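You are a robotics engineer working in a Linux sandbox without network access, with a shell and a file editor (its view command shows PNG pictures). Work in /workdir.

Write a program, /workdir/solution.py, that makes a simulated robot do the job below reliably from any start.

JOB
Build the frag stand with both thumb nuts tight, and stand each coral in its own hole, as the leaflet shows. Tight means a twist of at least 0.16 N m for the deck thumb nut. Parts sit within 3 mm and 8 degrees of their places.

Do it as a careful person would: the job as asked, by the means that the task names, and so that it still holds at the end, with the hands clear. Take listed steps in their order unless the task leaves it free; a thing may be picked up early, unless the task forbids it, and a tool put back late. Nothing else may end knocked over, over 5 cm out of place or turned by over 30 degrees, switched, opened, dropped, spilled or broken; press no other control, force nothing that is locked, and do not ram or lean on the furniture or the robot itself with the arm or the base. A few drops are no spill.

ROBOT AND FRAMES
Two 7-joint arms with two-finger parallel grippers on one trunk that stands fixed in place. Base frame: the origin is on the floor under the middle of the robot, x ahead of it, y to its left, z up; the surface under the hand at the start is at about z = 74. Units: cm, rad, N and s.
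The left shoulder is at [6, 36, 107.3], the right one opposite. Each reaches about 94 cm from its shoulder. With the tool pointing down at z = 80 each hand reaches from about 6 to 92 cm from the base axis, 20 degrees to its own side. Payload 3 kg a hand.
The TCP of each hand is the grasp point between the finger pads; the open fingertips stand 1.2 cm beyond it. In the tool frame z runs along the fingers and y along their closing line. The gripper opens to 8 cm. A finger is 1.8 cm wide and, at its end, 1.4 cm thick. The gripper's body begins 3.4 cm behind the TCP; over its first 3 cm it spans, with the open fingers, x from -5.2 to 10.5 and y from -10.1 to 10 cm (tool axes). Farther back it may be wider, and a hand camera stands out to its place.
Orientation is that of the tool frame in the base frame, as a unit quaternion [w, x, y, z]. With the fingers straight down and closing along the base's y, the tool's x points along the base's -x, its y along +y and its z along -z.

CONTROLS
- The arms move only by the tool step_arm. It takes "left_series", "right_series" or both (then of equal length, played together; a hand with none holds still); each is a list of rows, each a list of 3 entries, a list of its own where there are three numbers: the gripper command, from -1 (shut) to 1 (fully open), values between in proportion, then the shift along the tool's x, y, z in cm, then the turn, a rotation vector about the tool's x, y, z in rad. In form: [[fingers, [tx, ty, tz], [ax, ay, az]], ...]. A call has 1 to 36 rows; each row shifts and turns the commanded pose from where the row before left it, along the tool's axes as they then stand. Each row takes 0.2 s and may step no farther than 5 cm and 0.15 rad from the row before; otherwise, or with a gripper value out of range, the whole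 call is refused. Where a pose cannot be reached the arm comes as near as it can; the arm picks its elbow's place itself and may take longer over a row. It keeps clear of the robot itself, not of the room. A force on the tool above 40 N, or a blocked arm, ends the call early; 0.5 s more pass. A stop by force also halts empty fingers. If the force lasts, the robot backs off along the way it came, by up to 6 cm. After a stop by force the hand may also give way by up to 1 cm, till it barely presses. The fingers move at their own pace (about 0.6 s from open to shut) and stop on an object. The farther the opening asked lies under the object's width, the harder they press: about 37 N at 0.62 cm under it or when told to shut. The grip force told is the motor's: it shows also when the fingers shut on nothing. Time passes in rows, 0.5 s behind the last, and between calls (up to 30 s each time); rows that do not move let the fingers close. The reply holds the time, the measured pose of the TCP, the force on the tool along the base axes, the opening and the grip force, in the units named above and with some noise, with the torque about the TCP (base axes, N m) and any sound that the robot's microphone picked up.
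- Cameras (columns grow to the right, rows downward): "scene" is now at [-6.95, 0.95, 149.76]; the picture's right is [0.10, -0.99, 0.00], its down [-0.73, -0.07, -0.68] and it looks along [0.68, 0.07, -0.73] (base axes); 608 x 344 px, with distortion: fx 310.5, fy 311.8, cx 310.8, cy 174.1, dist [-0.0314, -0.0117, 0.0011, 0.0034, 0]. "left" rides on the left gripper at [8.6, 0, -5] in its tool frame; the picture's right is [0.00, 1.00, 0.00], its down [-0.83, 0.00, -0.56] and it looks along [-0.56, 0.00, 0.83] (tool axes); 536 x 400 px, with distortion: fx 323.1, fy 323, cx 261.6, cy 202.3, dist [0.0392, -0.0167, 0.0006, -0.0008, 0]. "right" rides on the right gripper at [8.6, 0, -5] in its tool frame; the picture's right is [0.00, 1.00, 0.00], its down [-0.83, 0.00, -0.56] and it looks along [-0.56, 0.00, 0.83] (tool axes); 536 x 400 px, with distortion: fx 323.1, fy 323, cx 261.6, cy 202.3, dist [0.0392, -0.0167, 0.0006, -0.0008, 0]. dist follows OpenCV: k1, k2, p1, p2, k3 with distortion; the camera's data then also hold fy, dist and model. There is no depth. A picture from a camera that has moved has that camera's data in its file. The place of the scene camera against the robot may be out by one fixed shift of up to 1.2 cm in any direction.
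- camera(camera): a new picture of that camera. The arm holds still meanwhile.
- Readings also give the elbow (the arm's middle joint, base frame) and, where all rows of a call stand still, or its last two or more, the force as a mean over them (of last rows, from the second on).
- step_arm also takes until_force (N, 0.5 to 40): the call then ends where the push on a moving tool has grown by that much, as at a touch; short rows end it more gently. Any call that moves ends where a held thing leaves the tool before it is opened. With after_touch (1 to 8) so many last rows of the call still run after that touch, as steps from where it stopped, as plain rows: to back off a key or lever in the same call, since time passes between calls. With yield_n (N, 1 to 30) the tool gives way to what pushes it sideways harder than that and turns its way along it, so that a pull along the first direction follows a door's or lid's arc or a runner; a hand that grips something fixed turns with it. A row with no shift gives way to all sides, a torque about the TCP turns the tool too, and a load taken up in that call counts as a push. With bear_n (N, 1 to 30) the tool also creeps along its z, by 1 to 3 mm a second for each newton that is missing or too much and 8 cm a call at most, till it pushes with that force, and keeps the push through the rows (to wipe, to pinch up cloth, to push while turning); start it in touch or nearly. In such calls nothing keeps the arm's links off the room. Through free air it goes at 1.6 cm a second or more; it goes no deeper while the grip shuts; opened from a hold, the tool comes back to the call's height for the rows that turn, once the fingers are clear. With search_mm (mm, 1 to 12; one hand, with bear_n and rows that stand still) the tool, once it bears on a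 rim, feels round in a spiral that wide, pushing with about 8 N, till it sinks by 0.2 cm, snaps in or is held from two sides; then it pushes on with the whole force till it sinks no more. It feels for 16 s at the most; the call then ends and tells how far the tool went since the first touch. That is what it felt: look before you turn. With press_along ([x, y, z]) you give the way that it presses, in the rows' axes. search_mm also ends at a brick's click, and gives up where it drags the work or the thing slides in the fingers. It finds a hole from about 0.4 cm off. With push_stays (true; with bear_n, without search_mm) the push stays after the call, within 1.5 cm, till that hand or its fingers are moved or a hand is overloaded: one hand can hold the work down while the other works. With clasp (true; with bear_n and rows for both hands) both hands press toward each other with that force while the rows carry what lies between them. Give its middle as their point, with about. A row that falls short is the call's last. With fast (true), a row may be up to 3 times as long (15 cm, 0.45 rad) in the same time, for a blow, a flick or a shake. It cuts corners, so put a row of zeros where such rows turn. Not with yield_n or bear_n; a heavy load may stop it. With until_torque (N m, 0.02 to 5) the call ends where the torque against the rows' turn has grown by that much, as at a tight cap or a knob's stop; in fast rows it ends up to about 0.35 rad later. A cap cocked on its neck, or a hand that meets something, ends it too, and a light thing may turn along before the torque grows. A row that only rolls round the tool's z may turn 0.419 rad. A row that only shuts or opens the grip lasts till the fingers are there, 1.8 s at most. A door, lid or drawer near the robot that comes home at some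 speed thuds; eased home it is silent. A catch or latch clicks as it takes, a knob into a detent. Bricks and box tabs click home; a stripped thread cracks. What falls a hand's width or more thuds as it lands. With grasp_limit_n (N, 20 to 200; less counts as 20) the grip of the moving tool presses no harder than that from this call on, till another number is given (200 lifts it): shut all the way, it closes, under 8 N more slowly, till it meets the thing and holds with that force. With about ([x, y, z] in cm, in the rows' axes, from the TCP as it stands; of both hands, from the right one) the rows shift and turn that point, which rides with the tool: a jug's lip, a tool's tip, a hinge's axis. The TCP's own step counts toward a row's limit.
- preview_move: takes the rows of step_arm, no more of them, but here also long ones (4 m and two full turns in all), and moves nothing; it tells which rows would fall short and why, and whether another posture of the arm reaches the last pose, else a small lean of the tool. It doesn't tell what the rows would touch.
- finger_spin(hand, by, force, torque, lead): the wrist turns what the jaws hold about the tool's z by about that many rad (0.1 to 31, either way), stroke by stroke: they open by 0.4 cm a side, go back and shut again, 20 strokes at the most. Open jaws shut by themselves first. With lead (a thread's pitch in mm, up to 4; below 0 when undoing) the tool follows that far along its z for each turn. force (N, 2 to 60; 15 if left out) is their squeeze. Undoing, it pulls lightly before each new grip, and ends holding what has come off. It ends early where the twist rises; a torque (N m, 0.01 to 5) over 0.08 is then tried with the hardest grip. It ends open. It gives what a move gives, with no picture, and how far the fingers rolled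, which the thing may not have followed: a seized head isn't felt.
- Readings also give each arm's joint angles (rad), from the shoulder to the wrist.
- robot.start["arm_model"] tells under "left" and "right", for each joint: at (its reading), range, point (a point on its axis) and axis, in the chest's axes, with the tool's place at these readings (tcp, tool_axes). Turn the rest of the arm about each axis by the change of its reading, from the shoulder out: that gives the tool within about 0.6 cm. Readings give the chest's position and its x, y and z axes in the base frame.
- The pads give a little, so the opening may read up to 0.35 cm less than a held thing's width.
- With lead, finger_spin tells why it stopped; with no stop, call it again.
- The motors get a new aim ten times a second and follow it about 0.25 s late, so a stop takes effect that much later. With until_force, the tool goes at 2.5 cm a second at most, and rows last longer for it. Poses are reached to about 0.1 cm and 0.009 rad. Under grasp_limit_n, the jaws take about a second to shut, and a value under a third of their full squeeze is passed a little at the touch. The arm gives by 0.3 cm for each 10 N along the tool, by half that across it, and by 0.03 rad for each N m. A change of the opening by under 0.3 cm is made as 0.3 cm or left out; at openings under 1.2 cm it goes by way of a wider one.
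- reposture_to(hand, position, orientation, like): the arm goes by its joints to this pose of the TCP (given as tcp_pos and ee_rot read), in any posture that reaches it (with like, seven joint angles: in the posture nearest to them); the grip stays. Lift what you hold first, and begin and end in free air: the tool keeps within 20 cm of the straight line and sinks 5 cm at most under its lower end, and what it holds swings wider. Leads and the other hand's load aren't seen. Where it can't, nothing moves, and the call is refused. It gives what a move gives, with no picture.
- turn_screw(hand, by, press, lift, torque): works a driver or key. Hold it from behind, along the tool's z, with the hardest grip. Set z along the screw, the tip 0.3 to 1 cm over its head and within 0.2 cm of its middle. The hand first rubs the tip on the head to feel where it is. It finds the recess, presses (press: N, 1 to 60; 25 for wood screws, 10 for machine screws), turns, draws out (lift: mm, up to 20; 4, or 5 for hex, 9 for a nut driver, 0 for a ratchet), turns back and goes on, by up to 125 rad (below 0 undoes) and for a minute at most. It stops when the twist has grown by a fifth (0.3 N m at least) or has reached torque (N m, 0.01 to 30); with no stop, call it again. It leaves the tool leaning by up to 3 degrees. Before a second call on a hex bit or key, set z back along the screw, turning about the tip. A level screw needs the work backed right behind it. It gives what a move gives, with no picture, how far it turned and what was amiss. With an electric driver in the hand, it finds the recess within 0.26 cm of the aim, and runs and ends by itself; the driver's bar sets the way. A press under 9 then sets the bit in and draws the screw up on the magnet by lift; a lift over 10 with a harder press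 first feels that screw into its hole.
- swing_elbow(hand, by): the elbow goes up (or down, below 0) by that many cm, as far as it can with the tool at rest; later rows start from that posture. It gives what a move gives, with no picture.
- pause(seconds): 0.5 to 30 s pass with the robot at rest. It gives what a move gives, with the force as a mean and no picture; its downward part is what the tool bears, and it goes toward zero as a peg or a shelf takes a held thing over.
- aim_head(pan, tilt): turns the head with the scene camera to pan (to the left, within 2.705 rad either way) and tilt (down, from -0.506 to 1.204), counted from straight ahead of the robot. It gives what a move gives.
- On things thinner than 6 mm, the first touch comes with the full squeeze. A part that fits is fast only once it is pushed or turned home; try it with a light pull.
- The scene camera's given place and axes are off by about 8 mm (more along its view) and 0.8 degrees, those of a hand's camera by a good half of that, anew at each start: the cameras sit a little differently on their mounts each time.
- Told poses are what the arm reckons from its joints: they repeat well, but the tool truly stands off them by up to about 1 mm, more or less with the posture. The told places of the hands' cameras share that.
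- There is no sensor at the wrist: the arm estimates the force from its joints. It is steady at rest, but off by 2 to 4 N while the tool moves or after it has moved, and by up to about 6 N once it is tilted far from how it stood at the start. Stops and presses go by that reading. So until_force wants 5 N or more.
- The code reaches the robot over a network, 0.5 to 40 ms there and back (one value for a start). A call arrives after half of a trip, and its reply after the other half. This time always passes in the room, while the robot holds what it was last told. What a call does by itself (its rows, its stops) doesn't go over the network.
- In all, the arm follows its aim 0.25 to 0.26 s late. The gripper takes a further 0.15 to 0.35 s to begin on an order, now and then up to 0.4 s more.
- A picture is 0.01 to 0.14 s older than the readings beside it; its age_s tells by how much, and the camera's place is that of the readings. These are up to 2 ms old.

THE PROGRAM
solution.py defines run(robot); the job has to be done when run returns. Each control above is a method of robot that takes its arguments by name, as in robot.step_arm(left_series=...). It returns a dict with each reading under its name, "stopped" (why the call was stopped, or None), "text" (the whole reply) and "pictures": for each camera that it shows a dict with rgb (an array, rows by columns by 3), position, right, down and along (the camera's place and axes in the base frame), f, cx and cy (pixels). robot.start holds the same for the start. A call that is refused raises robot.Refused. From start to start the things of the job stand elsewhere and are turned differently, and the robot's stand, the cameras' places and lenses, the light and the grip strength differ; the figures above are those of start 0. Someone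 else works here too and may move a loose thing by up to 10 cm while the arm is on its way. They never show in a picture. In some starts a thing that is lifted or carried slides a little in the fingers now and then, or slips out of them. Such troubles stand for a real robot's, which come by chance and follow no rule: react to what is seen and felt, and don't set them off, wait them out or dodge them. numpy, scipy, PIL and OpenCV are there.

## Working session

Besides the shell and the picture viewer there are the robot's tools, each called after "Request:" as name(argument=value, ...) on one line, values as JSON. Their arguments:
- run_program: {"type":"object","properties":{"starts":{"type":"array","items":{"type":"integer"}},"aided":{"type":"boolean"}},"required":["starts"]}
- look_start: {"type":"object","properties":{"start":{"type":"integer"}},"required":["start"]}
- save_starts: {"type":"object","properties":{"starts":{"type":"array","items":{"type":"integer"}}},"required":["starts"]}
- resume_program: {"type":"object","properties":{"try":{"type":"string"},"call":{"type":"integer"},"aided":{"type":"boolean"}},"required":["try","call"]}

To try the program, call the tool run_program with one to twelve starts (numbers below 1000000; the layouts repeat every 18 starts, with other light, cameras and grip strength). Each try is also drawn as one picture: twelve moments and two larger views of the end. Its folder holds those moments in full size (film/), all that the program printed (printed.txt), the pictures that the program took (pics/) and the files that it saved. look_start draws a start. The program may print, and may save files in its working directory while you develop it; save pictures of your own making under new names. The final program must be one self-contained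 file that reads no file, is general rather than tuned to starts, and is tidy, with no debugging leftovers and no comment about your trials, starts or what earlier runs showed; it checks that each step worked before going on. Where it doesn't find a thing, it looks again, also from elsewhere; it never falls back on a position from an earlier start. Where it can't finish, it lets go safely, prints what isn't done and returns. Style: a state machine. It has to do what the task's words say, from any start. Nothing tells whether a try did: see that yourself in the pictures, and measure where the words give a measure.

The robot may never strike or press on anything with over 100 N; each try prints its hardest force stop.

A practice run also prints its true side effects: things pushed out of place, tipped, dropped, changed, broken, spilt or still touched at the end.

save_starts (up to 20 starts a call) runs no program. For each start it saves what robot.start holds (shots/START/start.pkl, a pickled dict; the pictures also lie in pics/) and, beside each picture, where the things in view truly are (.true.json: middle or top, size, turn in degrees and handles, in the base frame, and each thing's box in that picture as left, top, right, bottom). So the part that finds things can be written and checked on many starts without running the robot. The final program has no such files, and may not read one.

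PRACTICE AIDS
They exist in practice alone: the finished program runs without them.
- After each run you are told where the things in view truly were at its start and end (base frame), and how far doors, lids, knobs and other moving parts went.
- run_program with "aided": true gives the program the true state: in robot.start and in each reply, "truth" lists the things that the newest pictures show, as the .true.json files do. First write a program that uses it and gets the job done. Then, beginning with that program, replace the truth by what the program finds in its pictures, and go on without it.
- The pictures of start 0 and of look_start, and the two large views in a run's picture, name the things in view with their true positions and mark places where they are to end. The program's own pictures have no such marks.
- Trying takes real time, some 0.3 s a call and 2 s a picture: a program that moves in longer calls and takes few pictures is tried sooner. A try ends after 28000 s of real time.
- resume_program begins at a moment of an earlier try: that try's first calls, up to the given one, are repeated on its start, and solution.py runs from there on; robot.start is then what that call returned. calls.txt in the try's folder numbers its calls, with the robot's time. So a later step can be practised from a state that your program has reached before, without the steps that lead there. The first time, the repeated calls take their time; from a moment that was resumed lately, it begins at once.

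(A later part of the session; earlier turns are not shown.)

```bash
cd /workdir; sed -n 1,330p dev/p6_plan.py
```

```text
# ---------------------------------------------------------------- room to move

# Palm, its upper half, the plug on its back, the camera with its bracket, and the wrist.
HAND_BOXES = [((-2.05, -10.2, -6.7), (2.05, 10.2, -3.4)), ((-3.2, -10.4, -11.5), (3.2, 10.4, -6.7)),
              ((-5.2, -1.9, -9.0), (-2.0, 1.9, -4.4)), ((7.0, -1.5, -6.6), (10.5, 1.5, -4.8)),
              ((2.0, -2.4, -10.0), (11.2, 2.4, -6.6)), ((-4.6, -4.6, -22.0), (4.6, 4.6, -11.5))]
ARM_RADIUS, CAMERA = 7.5, np.array([8.6, 0.0, -5.0])


def edge_points(corners, pitch):
    """Points along the closed line through some corners."""
    return np.concatenate([np.linspace(a, b, int(np.linalg.norm(b - a) / pitch) + 2)
                           for a, b in zip(corners, np.roll(corners, -1, axis=0))])


def hand_points(pose, opening, load=()):
    """Points along the edges of a hand and of the boxes of its load."""
    loops = ((0, 1, 3, 2), (4, 5, 7, 6), (0, 4), (1, 5), (2, 6), (3, 7))
    return pose.carry(np.concatenate([edge_points(box_corners(*box)[list(loop)], 0.9)
                                      for box in finger_boxes(opening) + HAND_BOXES + list(load) for loop in loops]))


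class Room:
    """What a hand has to keep clear of; the plate that holds `site` may be come close to."""

    def __init__(self, scenery, bodies, site, extra):
        self.scenery, self.slabs = scenery, []
        points = [body.skin() for body in bodies] + list(extra)
        points += [scenery.base.points([(u, v, z) for z in np.arange(STUD_TOP, BASE_TOP, -0.7)]) + spoke
                   for u, v in STUDS for spoke in ring(4) * STUD_RADIUS
                   if site is None or np.linalg.norm((scenery.base.at(u, v) - site)[:2]) > 1.0]
        for plate, half, under in scenery.slabs():
            holds = site is not None and abs(site[2] - plate.top) < 1.8 and (abs(plate.local(site)[:2]) < half).all()
            top = plate.top - 1.2 * holds
            self.slabs.append((plate, [((-half[0], -half[1], min(under, top)), (*half, top))]))
            points.append(edge_points(plate.box(half, under, top)[[1, 3, 7, 5]], 0.6))
        if scenery.leaflet:
            points.append(edge_points(scenery.solids()[-1][[0, 1, 4, 3]], 1.0))
        self.points = np.concatenate(points).astype(np.float32)
        self.tree = spatial.cKDTree(self.points)

    def distance(self, points):
        """Distance of points from the table, the plates and the leaflet."""
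        gaps = np.minimum((points[..., 2] - TABLE - 0.15) * 3, self.scenery.leaflet_gaps(points) - 0.3)
        for plate, box in self.slabs:
            gaps = np.minimum(gaps, box_gaps(plate.local(points), box))
        return gaps

    def clearance(self, poses, opening, load=()):
        """For each pose the least gap between the room and the hand with the boxes of its load."""
        places = np.array([pose.place for pose in poses], np.float32)
        axes = np.array([pose.axes for pose in poses], np.float32)
        boxes = finger_boxes(opening) + HAND_BOXES + list(load)
        corners = np.concatenate([box_corners(*box) for box in boxes])
        gaps = self.distance(corners @ axes.transpose(0, 2, 1) + places[:, None]).min(axis=1)
        reach = 22.0 if load else 16.0
        near = self.points[((self.points > places.min(axis=0) - reach) & (self.points < places.max(axis=0) + reach)).all(axis=1)]
        return np.minimum(gaps, box_gaps((near - places[:, None]) @ axes, boxes).min(axis=1, initial=9.0))

    def screening(self, pose, body):
        """The share of a body that the room hides from a hand's camera."""
        points, eye = body.heart + 0.8 * ring(6), pose.carry(CAMERA)
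        rays = points[:, None] + unit(eye - points)[:, None] * np.c_[np.arange(1.5, 12.0, 0.4)]
        return np.mean((self.tree.query(rays)[0] < 0.5).any(axis=1) | self.scenery.hides(points, eye))

    def reaches(self, arm, poses):
        """Which poses an arm reaches with its links clear of the room."""
        reached, wrists, elbows = arm.chain.solve(poses)
        flanges = np.array([pose.carry(np.array([0.0, 0.0, -20.7])) for pose in poses])
        links = np.stack([flanges, wrists, (2 * wrists + elbows) / 3, (wrists + 2 * elbows) / 3], axis=1)
        gaps = np.minimum.reduce([self.distance(links), links[..., 2] - TABLE - 1, self.tree.query(links)[0]])
        return reached & (gaps.min(axis=1) > ARM_RADIUS)

    def way(self, arm, goal, opening, load=()):
        """Waypoints of a free move to a goal: straight if that is clear, else higher and nearer the robot."""
        start = arm.aim
        margin = min(1.8, self.clearance([start, goal], opening, load).min() - 0.2)
        straight = arm.chain.legs([start, goal], arm.roll, 1.5, 0.1)[0]
        if margin > 0.5 and self.clearance(straight, opening, load).min() > margin and self.reaches(arm, straight).all():
            return [goal]
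        options = []
        for rise, limit in sorted(itertools.product((0, 3, 6, 10, 15, 22, 30), (99, 66, 54, 44)), key=lambda c: c[0] - c[1] / 4):
            z = min(start.place[2], goal.place[2]) + rise
            high = [pose.raised(max(0.0, z - pose.place[2])) for pose in (start, goal)]
            near = [pose.moved([min(0.0, limit - pose.place[0]), 0.0, 0.0]) for pose in high]
            level = [high[0], *near, high[1]]
            poses = sum(arm.chain.legs(level, arm.roll, 1.5, 0.1), high[:1])
            gap = self.clearance(poses, opening, load).min()
            if gap > 0.6:
                options.append((max(0.0, 1.8 - gap) + 3 * (1 - self.reaches(arm, poses).mean()), level))
                if options[-1][0] == 0:
                    break
        if not options:
            raise Trouble(f"the {arm.hand} arm finds no free way")
        stops = [start, *min(options, key=lambda option: option[0])[1], goal]
        return [b for a, b in zip(stops, stops[1:]) if np.linalg.norm(b.place - a.place) + abs(b.axes - a.axes).sum() > 0.05] or [goal]


# ---------------------------------------------------------------- grips

def frame(axis, line):
    """Axes that begin with a given one and go on as nearly along a line as they can."""
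    second = unit(line - axis * (line @ axis))
    return np.c_[axis, second, np.cross(axis, second)]


@dataclass(eq=False)
class Grip:
    """How a part sits in a hand: its foot and its axis in the tool frame."""
    foot: np.ndarray
    axis: np.ndarray
    width: float
    cost: float = 0.0
    deep: bool = False
    rough: bool = False

    @property
    def lean(self):
        """The axis's lean from -z towards x, in whole degrees."""
        return round(math.degrees(math.atan2(self.axis[0], -self.axis[2])))

    @property
    def line(self):
        """The tool's axis that is square to the part: the closing line, or x if the fingers are on the part's ends."""
        return np.eye(3)[int(abs(self.axis[1]) < 0.7)]

    def body(self, part, pose):
        return Body(part.kind, part.colour, pose.carry(self.foot), pose.axes @ self.axis)

    def pose(self, body, line):
        """The tool's pose for this grip on a body, with the grip's line about along a given one."""
        axes = frame(body.axis, line) @ frame(self.axis, self.line).T
        return Pose(body.foot - axes @ self.foot, axes)

    def as_seen(self, body, pose):
        return replace(self, foot=pose.local(body.foot), axis=body.axis @ pose.axes)

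    def as_taken(self, body, pose):
        """This grip as it comes out when the fingers shut on a body and centre it."""
        seen = self.as_seen(body, pose)
        return replace(self, foot=seen.foot * (1 - self.line), axis=unit(seen.axis * (1 - self.line)))

    def boxes(self, part):
        """The held part's extent in the tool frame."""
        if part.kind == "deck":
            return [(self.foot - [*DECK_HALF, THICK], self.foot + [*DECK_HALF, 0.0])]
        skin = Body(part.kind, part.colour, self.foot, self.axis).skin()
        return [(skin.min(axis=0), skin.max(axis=0))]


def grip_at(height, x, z, degrees, width, cost, deep=False):
    """The grip that has the point at a height on the part's axis at (x, z) in the tool frame."""
    axis = np.array([math.sin(math.radians(degrees)), 0.0, -math.cos(math.radians(degrees))])
    return Grip(np.array([x, 0.0, z]) - axis * height, axis, width, cost, deep)


def setting_grips(kind):
    """Grips from above that leave a part's lower end free; corals are taken by the disc of the plug."""
    if kind == "deck":
        return [grip_at(0.4, x, z, 0, 5.0, abs(x) / 4 + z - 0.3) for z in (0.3, 1.0) for x in (0, 2.3, -2.3, 4.6, -4.6)]
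    grips = []
    for degrees in (0, 10, -10, 20, -20, 32, -32, 44, -44, 53):
        sin, cos, cost = abs(math.sin(math.radians(degrees))), math.cos(math.radians(degrees)), abs(degrees) / 30
        if kind == "spacer":
            grips.append(grip_at(3.0, 0.0, 0.1, degrees, 2.15, cost))
        elif kind == "nut":
            grips.append(grip_at(1.1, 0.0, 0.6 + 0.5 * sin, degrees, 2.4, cost))
        else:
            deep = abs(degrees) > 25
            z = 1.2 - ((0.7 if deep else 0.25) - 0.6 * sin) / cos
            z = max(z, 0.9 if deep else 1.09) if kind == "branch" else z
            grips.append(grip_at(2.0, -0.3 * np.sign(degrees), z, degrees, 2.85, cost + deep, deep))
    return grips


def offering_grips(kind):
    """Grips on the lower end of a part that lies, which leave room for a setting grip."""
    grips = []
    for degrees, z in itertools.product((90, -90, 110, -110, 130, -130, 155, -155, 180), (0.3, 0.75)):
        spread = 0.9 * (abs(math.sin(math.radians(degrees))) + abs(math.cos(math.radians(degrees))))
        cost = abs(abs(degrees) - 110) / 100 + z
        if kind == "nut":
            grips.append(grip_at(1.1, 0.0, z + 0.1, degrees, 2.4, cost))
        else:
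            limit, width = (1.8, 2.15) if kind == "spacer" else (1.4, 1.08)
            grips.append(grip_at(limit - spread + (z - 0.3) * abs(math.cos(math.radians(degrees))), 0.0, z, degrees, width, cost))
    return sorted(grips, key=lambda grip: grip.cost)


def pinches(body, level):
    """Poses and grips that get hold of a body from any side, the safest first; good only to lay it down elsewhere."""
    skin, heights, found = body.skin(), np.arange(0.4, HEIGHTS[body.kind] - 0.3, 0.8), []
    yaws, pitches = np.arange(24) * math.tau / 24, (0.0, 0.13, -0.13, 0.28, -0.28, 0.47, -0.47, 0.7, -0.7)
    for height, yaw, pitch, gap in itertools.product(heights, yaws, pitches, (0.35, 0.8)):
        pose = pose_at(*body.at(height), yaw, pitch)
        pose = pose.backed((level + gap + 0.9 * abs(math.sin(pitch)) - pose.place[2]) / math.cos(pitch) + 1.2)
        x, y, z = pose.local(skin).T
        passed, touched = (abs(x) < 1.4) & (z < 1.6), (abs(x) < 0.8) & (z < 1.0)
        if touched.sum() < 8 or z.min() < -3.1:
            continue
        ends = [skin[touched & (abs(y - end) < 0.15)].mean(axis=0) for end in (y[touched].min(), y[touched].max())]
        askew = np.linalg.norm(np.cross(unit(ends[1] - ends[0]), pose.axes[:, 1]))
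        lever = abs(pose.local(body.at(min(2.2, HEIGHTS[body.kind] / 2)))[0])
        cost = 2 * askew + 0.2 * lever + 0.5 * gap + 0.5 * abs(body.axis @ pose.axes[:, 1])
        pose = pose.moved(pose.axes[:, 1] * (y[passed].min() + y[passed].max()) / 2)
        found.append((pose, Grip(pose.local(body.foot), body.axis @ pose.axes, np.ptp(y[passed]), cost, rough=True)))
    return sorted(found, key=lambda pinch: pinch[1].cost)


@dataclass
class Stance:
    """A pose for a grip, the opening that there is room for, and how much speaks against them."""
    pose: Pose
    opening: float
    cost: float


HOVER, SLACK, GRAZING = 7.0, 1.6, -0.35


def stances(arm, grip, body, room, slacks, closings=None, way_out=np.zeros(3), least=0.03):
    """All ways in which an arm can come down to a grip on a body, and go up again."""
    if closings is None:
        closings = ring(36)[:, :2] @ frame(body.axis, UP if abs(body.axis[2]) < 0.95 else heading(0.0)).T[1:]
    poses = [pose for pose in (grip.pose(body, closing) for closing in closings) if pose.axes[2, 2] < -0.45]
    if poses:
        reached = room.reaches(arm, poses + [pose.raised(HOVER) for pose in poses]).reshape(2, -1).all(axis=0)
        poses = list(itertools.compress(poses, reached))
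    shifts = [UP * z for z in (0.0, 1.0, 2.5, 5.0)] + [way_out * t + UP * 0.2 for t in (0.5, 1.0) if way_out.any()]
    found = {}
    for squeeze, slack in enumerate(slacks):
        tight = [k for k in range(len(poses)) if k not in found or found[k].cost > 0.4 * squeeze + 0.3]
        if not tight:
            break
        gaps = room.clearance([poses[k].moved(shift) for k in tight for shift in shifts], grip.width + slack)
        for k, gap in zip(tight, gaps.reshape(len(tight), -1).min(axis=1)):
            cost = 0.4 * squeeze + 3 * max(0.0, 1.0 - gap) ** 2 + 0.6 * (1 + poses[k].axes[2, 2])
            if gap > least and (k not in found or cost < found[k].cost):
                found[k] = Stance(poses[k], grip.width + slack, cost)
    return list(found.values())


def reluctance(arm, grip, body, shunned):
    """What speaks against an arm's grip on a body; `shunned` lists the hands and leans that have failed on it."""
    return grip.cost + max(0.0, -arm.chain.side * body.foot[1]) / 40 + 1.5 * shunned.count((arm.hand, grip.lean))


def meeting(giver, taker, part, offered, room):
    """Where one hand presents a part and how the other takes it: both poses and the taker's grip."""
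    held = hand_points(Pose(np.zeros(3), np.eye(3)), offered.width + 1.0)
    body = Body(part.kind, part.colour, offered.foot, offered.axis)
    level = np.cross(offered.axis, [0.0, 1.0, 0.0])
    for grip in setting_grips(part.kind)[:5]:
        options = []
        for closing in (np.eye(3)[1], -np.eye(3)[1], level, -level):
            taken = grip.pose(body, closing)
            local = taken.local(held)
            fingers = finger_boxes(grip.width) + finger_boxes(grip.width + SLACK)
            if box_gaps(local, fingers).min() < 0.1 or box_gaps(local, HAND_BOXES).min() < 0.8:
                continue
            half = math.acos(np.clip(taken.axes[2, 2], -1, 1)) / 2
            for x, y, z, swing, share, yaw in itertools.product(
                    (50, 42), (0, 12, -12), (92, 98), (0.0, 0.4, -0.4), (1.0, 0.7, 1.3), (-math.pi / 2, math.pi / 2)):
                axes = turn(UP * swing) @ turn([-giver.chain.side * half * share, 0.0, 0.0]) @ pointing_down(yaw)
                first = Pose(np.array([x, y, z], float), axes)
                second = Pose(first.carry(taken.place), axes @ taken.axes)
                if (first.axes[1, 2] - second.axes[1, 2]) * taker.chain.side > 1.6 * math.sin(half):
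                    cost = abs(share - 1) + abs(swing) + abs(y) / 30 + z / 15 - x / 30 - 0.3 * second.axes[2, 0]
                    options.append((cost, first, second))
        options = sorted(options, key=lambda option: option[0])[:240]
        if options:
            _, firsts, seconds = zip(*options)
            backs = [pose.moved(-HOVER * pose.axes[:, 2]) for pose in seconds]
            good = room.reaches(giver, firsts) & room.reaches(taker, seconds) & room.reaches(taker, backs)
            for k in np.flatnonzero(good):
                if room.clearance([firsts[k], seconds[k]], 8.0).min() > 2.5:
                    return firsts[k], seconds[k], grip
    return None


# ---------------------------------------------------------------- what goes where

@dataclass(frozen=True)
class Part:
    """A part of the kit, its place on the base, and its foot's height there and on first touch."""
    kind: str
    colour: str
    u: float
    v: float
    level: float
    entry: float

    def __str__(self):
        return f"{self.colour} {self.kind}" + " coral" * (self.kind in CORALS)


NUT_START, NUT_TIGHT = 82.35, DECK_TOP
PARTS = (
    *(Part("spacer", "black", u, v, BASE_TOP, STUD_TOP) for u, v in STUDS),
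    Part("deck", "white", 0.0, STUDS[0][1], DECK_TOP - THICK, STUD_TOP),
    *(Part("nut", "blue", u, v, NUT_TIGHT, STUD_TOP) for u, v in STUDS),
    *(Part("branch", colour, u, STUDS[0][1], DECK_TOP - STEM, DECK_TOP)
      for colour, (u, _) in zip(("purple", "green", "pink", "blue", "yellow"), DECK_HOLES)),
    *(Part(kind, colour, u, v, BASE_TOP - STEM, BASE_TOP)
      for kind, colour, (u, v) in zip(("dome", "polyp") * 3, ("red", "green", "teal", "orange", "yellow", "purple"), BASE_HOLES)))
DECK = PARTS[2]
AWKWARD, LYING = 5.0, 0.9


@dataclass(eq=False)
class Seat:
    """Where a part is to be set down: on a plate, or with no plate on the table at (u, v)."""
    plate: Plate
    u: float
    v: float
    level: float
    entry: float
    final: bool = False

    @property
    def depth(self):
        return self.entry - self.level

    def body(self, part):
        foot = self.plate.at(self.u, self.v, self.level) if self.plate else np.array([self.u, self.v, self.level])
        return Body(part.kind, part.colour, foot, UP)


@dataclass
class Errand:
```

```bash
cd /workdir; sed -n 331,600p dev/p6_plan.py; python3 tmp/names.py
```

```text
    """A plan for moving one part: to a seat, to a meeting with the other hand, or else into the open."""
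    part: Part
    body: Body
    arm: Arm
    grip: Grip
    pick: Stance
    seat: Seat
    cost: float
    meeting: tuple = None
    put: Stance = None
    views: list = field(default_factory=list)
    tries: int = 0


@dataclass
class World:
    """The large things, the loose parts' bodies, and the parts that are in place."""
    scenery: Scenery
    loose: dict
    done: set

    def home(self, part):
        level = NUT_START if part.kind == "nut" and part not in self.done else part.level
        return Seat(self.scenery.base, part.u, part.v, level, part.entry, final=True)

    def body(self, part):
        if part in self.done:
            return self.home(part).body(part)
        if part is DECK:
            deck = self.scenery.deck
            return Body(part.kind, part.colour, deck.at(0.0, 0.0, deck.top - THICK), UP)
        return self.loose[part]

    def bodies(self, but=None):
        return [self.body(part) for part in (*self.loose, *self.done) if part is not DECK and part is not but]

    def knows(self, part):
        return part in self.done or part in self.loose or part is DECK and self.scenery.deck is not None

    def waiting(self):
        return [part for part in PARTS if part not in self.done]

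    def single_out(self, views, part):
        """Mask in pictures the other things that have a part's colour or, if it has none, stand before it."""
        for view in views:
            depth = self.body(part).gap(view.place) if part.colour not in HUES else 0.0
            view.mask([body.skin() for body in self.bodies(part)
                       if body.colour == part.colour in HUES or body.gap(view.place) < depth])

    def vantages(self, errand):
        """Further poses from which to look at a part that lies, or that others hide from over it."""
        body, hover, room = errand.body, errand.pick.pose.raised(HOVER), self.room(errand.part)
        if errand.part is DECK or body.plumb and room.screening(hover, body) == 0:
            return []
        side, spins = unit(hover.axes[:, 1] * [1, 1, 0]), turn(UP * np.c_[[0.7, -0.7, 1.4, -1.4]])
        poses = [hover.moved(shift * side + 2 * UP) for shift in (5.0, -5.0)]
        poses += [Pose(body.middle + spin @ (hover.place - body.middle) + 2 * UP, spin @ hover.axes) for spin in spins]
        free = room.reaches(errand.arm, poses) & (room.clearance(poses, errand.pick.opening) > 1.5)
        return sorted(itertools.compress(poses, free), key=lambda pose: room.screening(pose, body))[:2]

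    def room(self, but=None, site=None, extra=()):
        scenery = replace(self.scenery, deck=None, rest=None) if but is DECK else self.scenery
        return Room(scenery, self.bodies(but), site, extra)

    def with_part(self, part, body):
        """This world with a loose part elsewhere, or without it."""
        loose = {other: known for other, known in {**self.loose, part: body}.items() if known}
        return World(self.scenery, loose, self.done)

    def before(self, part):
        """This world as it will be when a part's turn has come."""
        done = self.done | set(PARTS[:PARTS.index(part)])
        scenery = replace(self.scenery, deck=mounted_deck(self.scenery.base)) if DECK in done else self.scenery
        return World(scenery, {other: body for other, body in self.loose.items() if other not in done}, done)

    def way_out(self, body):
        """The level shift that frees a lying body from under the edge of a plate."""
        shift = np.zeros(3)
        for plate, half, _ in self.scenery.slabs() if body.tilt > 0 else ():
            skin, middle = plate.local(body.skin()), plate.local(body.middle)
            under = (abs(skin[:, :2]) < np.add(half, 0.1)).all(axis=1) & (skin[:, 2] < plate.top - 0.6)
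            if under.any() and middle[2] < plate.top:
                k = np.argmax(abs(middle[:2]) - half)
                sign = np.sign(middle[k])
                shift += plate.axes[:, k] * sign * (half[k] + 0.3 - (skin[under, k] * sign).min())
        return shift

    def picks(self, arm, part, grip, body):
        on_plate = body.tilt == 0 and body.foot[2] > TABLE + 0.3 and part is not DECK
        if on_plate and grip.deep:
            return []
        closings = self.scenery.deck.axes[:, 1] * [[1], [-1]] if part is DECK else None
        room = self.room(part, body.foot if on_plate else None)
        return stances(arm, grip, body, room, (SLACK, 0.9, 0.36), closings, self.way_out(body))

    def puts(self, arm, part, grip, seat):
        closings = seat.plate.axes[:, 1] * [[1], [-1]] if part is DECK else None
        body = seat.body(part)
        found = stances(arm, grip, body, self.room(part, body.foot), (0.9, 0.45), closings)
        if part.kind == "nut" and seat.final:
            return [put for put in found if grip.lean == 0 and arm.chain.roll_left(arm.chain.roll_of(put.pose)) > 3.0]
        return found

    def direct(self, arms, part, seat, shunned=()):
        """The best way for one hand to take a part to a seat, or None."""
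        best, body = None, self.body(part)
        for grip, arm in itertools.product(setting_grips(part.kind), arms):
            cost = reluctance(arm, grip, body, shunned) + 0.2 * arm.parked
            if best and cost > best.cost - 0.1:
                continue
            picks = self.picks(arm, part, grip, body)
            for pick, put in itertools.product(picks, picks and self.puts(arm, part, grip, seat)):
                first, second = arm.chain.roll_of(pick.pose), arm.chain.roll_of(put.pose)
                total = cost + pick.cost + put.cost + 0.08 * (abs(first - arm.roll) + abs(second - first))
                if not best or total < best.cost:
                    best = Errand(part, body, arm, grip, pick, seat, total)
        return best

    def by_both_hands(self, arms, part, shunned=()):
        """The best way to pick up a lying part and pass it on the right way up, or None."""
        body, options = self.body(part), []
        ends = [body, body.placed(body.middle, -body.axis)] if part.kind == "spacer" else [body]
        for grip, arm, end in itertools.product(offering_grips(part.kind), arms, ends):
            options += [Errand(part, end, arm, grip, pick, None, reluctance(arm, grip, body, shunned) + pick.cost)
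                        for pick in sorted(self.picks(arm, part, grip, end), key=lambda pick: pick.cost)[:1]]
        for errand in sorted(options, key=lambda option: option.cost)[:8]:
            taker = arms[1 - arms.index(errand.arm)]
            errand.meeting = meeting(errand.arm, taker, part, errand.grip, self.room(part))
            if errand.meeting:
                return errand
        return None

    def into_the_open(self, arms, part, shunned=()):
        """The best way to get hold of a part anyhow, or None."""
        body, best = self.body(part), None
        level, way_out = self.scenery.level_at(body.middle), self.way_out(body)
        room = self.room(part, np.array([*body.middle[:2], level]) if level > TABLE else None)
        for pose, grip in pinches(body, level):
            if best and grip.cost > best.cost - 0.3:
                break
            slacks = [slack for slack in (SLACK, 0.9, 0.36) if grip.width + slack <= 8.0]
            if not slacks or (room.clearance([pose, pose.raised(HOVER)], grip.width + 0.36) < [GRAZING, 0.2]).any():
                continue
            for arm in arms:
                for pick in stances(arm, grip, body, room, slacks, [pose.axes @ grip.line], way_out, GRAZING):
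                    cost = reluctance(arm, grip, body, shunned) + pick.cost
                    if not best or cost < best.cost:
                        best = Errand(part, body, arm, grip, pick, None, cost)
        return best

    def ranked(self, part, seats):
        """The free ones of some spare seats, the roomy and handy ones first."""
        others = np.array([body.middle[:2] for body in self.bodies()] + [[0.0, 0.0]])

        def crowding(seat):
            place = seat.body(part).middle
            gap = np.linalg.norm(others - place[:2], axis=1).min()
            handy = np.linalg.norm(place - self.home(part).body(part).foot) + 2 * abs(place[0] - 58)
            aside = abs(self.scenery.base.local(place)[0])
            return math.inf if gap < 4.5 else handy / 8 - 1.5 * min(gap, 10) - min(aside, 26) / 3

        return sorted((seat for seat in seats if crowding(seat) < math.inf), key=crowding)

    def inland(self, places):
        """How far each of some places lies within the ground that the things on the table stake out."""
        known = np.concatenate(self.scenery.solids() + [body.spine() for body in self.bodies()])
        hull = cv2.convexHull(known[:, :2].astype(np.float32))
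        return np.array([cv2.pointPolygonTest(hull, (x, y), True) for x, y, _ in places])

    def table_seats(self, part):
        """Free places on the table, well away from its edges."""
        places = np.array(list(itertools.product(range(44, 80, 3), range(-48, 49, 3), [TABLE + 2.5])))
        places = places[(self.inland(places) > 2) & (self.room(part).distance(places) > 4.5)]
        return self.ranked(part, [Seat(None, x, y, TABLE, TABLE) for x, y, _ in places])

    def spare_seats(self, part):
        """Where a part can stand for a while: a coral in a rack, the deck on its rest."""
        racks, rest = self.scenery.racks, self.scenery.rest
        if part is DECK:
            return [Seat(rest, 0.0, 0.0, rest.top, rest.top)]
        holes = [Seat(rack, u, v, RACK_TOP - STEM, RACK_TOP) for rack in racks for u, v in RACK_HOLES]
        return self.ranked(part, holes * (part.kind in CORALS)) or self.table_seats(part)

    def open_pose(self, arm, part, grip):
        """A pose from which a hand, leaning as it does, can take its load straight down to the table; or None."""
        room, load = self.room(), grip.boxes(part)
        for seat in self.table_seats(part)[:60]:
            for angle in np.arange(12) * math.tau / 12:
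                pose = Pose(np.array([seat.u, seat.v, TABLE]), turn(UP * angle) @ arm.pose.axes)
                lowest = min(pose.carry(box_corners(*box))[:, 2].min() for box in load + finger_boxes(arm.width))
                poses = [pose.raised(TABLE - lowest + z) for z in (1.0, 3.0, 5.0, HOVER)]
                if room.clearance(poses, arm.width + 1.5, load).min() > 1.5 and room.reaches(arm, poses).all():
                    return poses[-1]
        return None

    def good_seats(self, arms, part):
        """Spare seats from which a part can later be put in its place."""
        for seat in self.spare_seats(part)[:10]:
            later = self.with_part(part, seat.body(part)).before(part) if part is not DECK else None
            errand = later and later.direct(arms, part, later.home(part))
            if part is DECK or errand and errand.cost < AWKWARD:
                yield seat

    def aside(self, arms, part, shunned=()):
        """A way to bring a part to where it stands upright and handy, or a step towards that, or None."""
        body, errand = self.body(part), None
        if body.tilt > LYING:
            errand = self.by_both_hands(arms, part, shunned)
        elif any(self.picks(arm, part, grip, body) for grip in setting_grips(part.kind) for arm in arms):
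            errands = (self.direct(arms, part, seat, shunned) for seat in self.good_seats(arms, part))
            errand = next(filter(None, errands), None)
        if body.tilt == 0 or errand and errand.cost < 2.5:
            return errand
        shift = self.into_the_open(arms, part, shunned)
        return shift if shift and shift.cost < (errand.cost if errand else AWKWARD) - 1 else errand

    def in_the_way(self, arms, part):
        """A loose part that keeps the hands from another or from its place, or None."""
        world, places = self, [self.body(part).middle, self.home(part).body(part).middle]
        for other in sorted(self.loose.keys() - {part}, key=lambda other: self.loose[other].gap(places))[:6]:
            world = world.with_part(other, None)
            if world.direct(arms, part, world.home(part)) or part is not DECK and world.aside(arms, part):
                return other
        return None

    def next_errand(self, arms, shunned, settled):
        """First set up what lies or will be hard to get at; then take the next part to its place.

        `settled` holds the parts that have been weighed up for that since they last moved.
        """
        waiting = self.waiting()
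        for part in sorted((part for part in waiting if part in self.loose), key=lambda part: self.loose[part].tilt == 0):
            if part not in settled:
                later = self.before(part)
                errand = self.loose[part].tilt == 0 and later.direct(arms, part, later.home(part))
                effort = errand.pick.cost + errand.grip.cost if errand else math.inf
                other = effort > 2.0 and self.aside(arms, part, shunned[part])
                if other and other.cost < effort - 1:
                    return other
                settled.add(part)
        part = waiting[0]
        errand = self.direct(arms, part, self.home(part), shunned[part])
        if not errand or len(shunned[part]) % 3 == 2:
            errand = part is not DECK and self.aside(arms, part, shunned[part]) or errand
        if errand:
            return errand
        other = self.in_the_way(arms, part)
        errand = other and (self.aside(arms, other, shunned[other]) or self.into_the_open(arms, other, shunned[other]))
        return errand or part is not DECK and self.into_the_open(arms, part, shunned[part])


unused local u in holes
unused local v in holes
unused local section in solids
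unused local point in level_at
unused local side in body_marks
unused local up in body_marks
unused local out in body_marks
unused local along in body_outline
unused local head in locate
unused local radius in locate
unused local colour in colour_spots
unused local leaflet in colour_spots
unused local maps in colour_spots
unused local scenery in darkness_at
unused local share in scan
unused local fingers in series
unused local first in move_together
unused local pitch in edge_points
unused local loops in hand_points
unused local limit in way
unused local z in way
unused local way_out in stances
unused local shifts in stances
unused local but in bodies
unused local depth in single_out
unused local side in vantages
unused local shunned in by_both_hands
unused local hull in inland
unused local lowest in open_pose
unused local expected in find_world
['Counter', 'Refused', 'T', '__name__', 'add', 'all', 'any', 'append', 'argmax', 'argmin', 'as_matrix', 'as_quat', 'as_rotvec', 'astype', 'cKDTree', 'camera', 'copy', 'default_rng', 'defaultdict', 'diagonal', 'finger_spin', 'from_matrix', 'from_quat', 'from_rotvec', 'fromkeys', 'get', 'index', 'insert', 'integers', 'items', 'join', 'keys', 'least_squares', 'max', 'mean', 'min', 'norm', 'normal', 'pause', 'pop', 'preview_move', 'prod', 'query', 'ravel', 'reduce', 'remove', 'reposture_to', 'reshape', 'shape', 'start', 'step_arm', 'sum', 'swapaxes', 'tolist', 'transpose', 'update', 'values']
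long [(664, 133), (1048, 133), (1457, 135)]
```

```bash
cd /workdir; cat tmp/lg.sh; head -c 6000 runs/037_start144/log.txt | tail -c 3500; echo; cat runs/037_start144/printed.txt | head -20; awk 'length>125 {print FILENAME": "FNR": "length}' dev/p*.py
```

```text
#!/bin/bash
# lg.sh run [width]: the short log
grep -v '   \. \| pic \|== \|follow\|^ \[\|world\|cpu\|put cost' /workdir/runs/$1/log.txt | cut -c1-${2:-150}
[1.6, 0.5, 0.2] tz-0.25 w8.01 q7 0.862 q3 -0.4   
  45.7 c40    pic 19 left
  45.7 c40    world Scenery(base=Plate(x=(68.62189999280247), y=(6.574724696083425), yaw=(-1.155448116712475), top=77.0), deck=Plate(x=(51.49813134141643), y=(2.083126108802493), yaw=(-1.510298050380662), top=76.6), racks=[Plate(x=(64.86324232225711), y=(29.37062182760688), yaw=(0.0574777709138039), top=76.4), Plate(x=(68.09359664193121), y=(-23.446402517405165), yaw=(0.061559193355315164), top=76.4)], leaflet=Plate(x=(87.99999999999977), y=(4.80000000000112), yaw=(-1.6057029118347832), top=101.0), rest=Plate(x=(51.49813134141643), y=(2.083126108802493), yaw=(-1.510298050380662), top=75.8)) done 0 mounts [array([-0.19,  0.08,  1.81, -1.25, -0.3 , -0.11]), array([-0.67,  0.01,  0.45,  0.23, -0.1 ,  0.77])] 
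 [('red dome cor', array([52.07, 22.2 , 74.  ]), 0.0), ('orange polyp', array([53.8 , 27.97, 74.  ]), 0.0), ('yellow branc', array([ 51.4 , -16.85,  74.  ]), 0.0), ('yellow dome ', array([ 50.88, -22.46,  74.  ]), 0.0), ('green branch', array([ 64.23, -14.41,  74.  ]), 0.0), ('green polyp ', array([ 72.85, -13.27,  74.  ]), 0.0), ('teal dome co', array([48.26, 27.92, 74.  ]), 0.0), ('blue branch ', array([ 58.64, -37.1 ,  74.  ]), 0.0), ('blue nut', array([ 52.18, -32.65,  74.  ]), 0.0), ('blue nut', array([78.33, 44.68, 74.  ]), 0.0), ('purple branc', array([ 83.76, -20.16,  74.  ]), 0.0), ('purple polyp', array([81.17, 39.33, 74.  ]), 0.0), ('pink branch ', array([78.93, 30.77, 74.  ]), 0.0), ('black spacer', array([55.15, 42.61, 74.  ]), 0.0), ('black spacer', array([46.43, -1.  , 74.  ]), 0.0)]
  45.7 c40    cpu 25
  45.7 c40 == choose 
  45.7 c40    plan black spacer left lean 0 cost 0.0 open 3.75 at [55.15 42.61 74.  ] tilt 0 home
  45.7 c40    cpu 6
  45.7 c40 == approach black spacer
  72.8 c42    . step l n4 p[55.09, 42.68, 84.1] f[1.8, 0.1, -0.1] tz-0.11 w3.77 q7 0.707 q3 -0.5   
  72.8 c43    pic 20 left
  72.8 c44    sight ok score 1.0 err [-0.09 -0.13  0.  ] tilt 0/0 yaw -155.0
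  72.8 c44 == take black spacer
  75.4 c45    . step l n5 p[55.05, 42.59, 79.33] f[0.1, 0.0, 0.7] tz-0.03 w3.77 q7 0.623 q3 -0.4 {'until_force': 10.0}  
  75.4 c46    pic 21 left
  75.4 c47    sight ok score 1.0 err [-0.11 -0.14  0.  ] tilt 0/0 yaw -155.0
  76.3 c48    . step l n1 p[55.07, 42.58, 78.62] f[1.2, 0.1, 0.2] tz-0.11 w3.77 q7 0.613 q3 -0.3   
  77.6 c49    . step l n4 p[55.11, 42.57, 77.19] f[1.1, 1.2, 1.4] tz-0.17 w3.77 q7 0.592 q3 -0.3 {'until_force': 8.0}  
  78.8 c50    . step l n1 p[55.11, 42.57, 77.19] f[1.2, 1.2, 1.5] tz-0.15 w2.09 q7 0.592 q3 -0.3   
  78.8 c50 == lift black spacer
  80.3 c51    . step l n5 p[55.01, 42.6, 79.6] f[0.3, 1.3, -1.1] tz-0.11 w2.09 q7 0.628 q3 -0.4 {'until_force': 12.0}  
  81.2 c52    . step l n2 p[55.03, 42.57, 84.16] f[0.0, 0.6, -0.9] tz-0.35 w2.09 q7 0.712 q3 -0.5   
  81.2 c52 == carry black spacer
  83.0 c54    . step l n6 p[66.18, 20.21, 90.95] f[1.1, 1.5, -0.8] tz-0.15 w2.09 q7 0.653 q3 -0.3   
  83.0 c54    put cost 0.0 open 3.05
  83.0 c54 == line_up black spacer
  83.0 c55    pic 22 left
  83.0 c55    load share 0.75 moved [-0.1   0.02  0.05] [ 0.01 -0.  ] toolerr [-0.   -0.05  0.09] tilt 1/0
  83.0 c55    follow [ 68.61   6.55 -66.16] share 0.59 (array([-0.09, -0.15]), -66.0)
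  84.9 c56    . step l n4 p[66.16, 20.07, 88.14] f[0.6, 1.1, -0.2] tz-0.1 w2.09 q7 0.642 q3 -0.3 {'until_force': 10.0}  
  84.9 c57    pic 23 left
  84.9 c57    load share 0.78 moved [-0.05  0.03  0.06] [ 0. -0.] toolerr [ 0.   -0.06  0.06] til
take: the black spacer is not where it was
lift: chaos: deck moved
take: the left hand met something beside the white deck
take: the left hand met something beside the white deck
take: the right hand met something beside the white deck
take: the left hand met something beside the white deck
take: the right hand met something beside the white deck
take: the left hand met something beside the white deck
Not done: white deck, blue nut, blue nut, purple branch coral, green branch coral, pink branch coral, blue branch coral, yellow branch coral, red dome coral, green polyp coral, teal dome coral, orange polyp coral, yellow dome coral, purple polyp coral.
dev/p3_plates.py: 245: 133
dev/p4_parts.py: 212: 128
dev/p4z_spacers.py: 46: 130
dev/p4z_spacers.py: 61: 133
dev/p5_arm.py: 225: 129
dev/p6_plan.py: 57: 129
dev/p6_plan.py: 82: 129
dev/p6_plan.py: 96: 135
dev/p6_plan.py: 186: 130
dev/p6_plan.py: 305: 130
```

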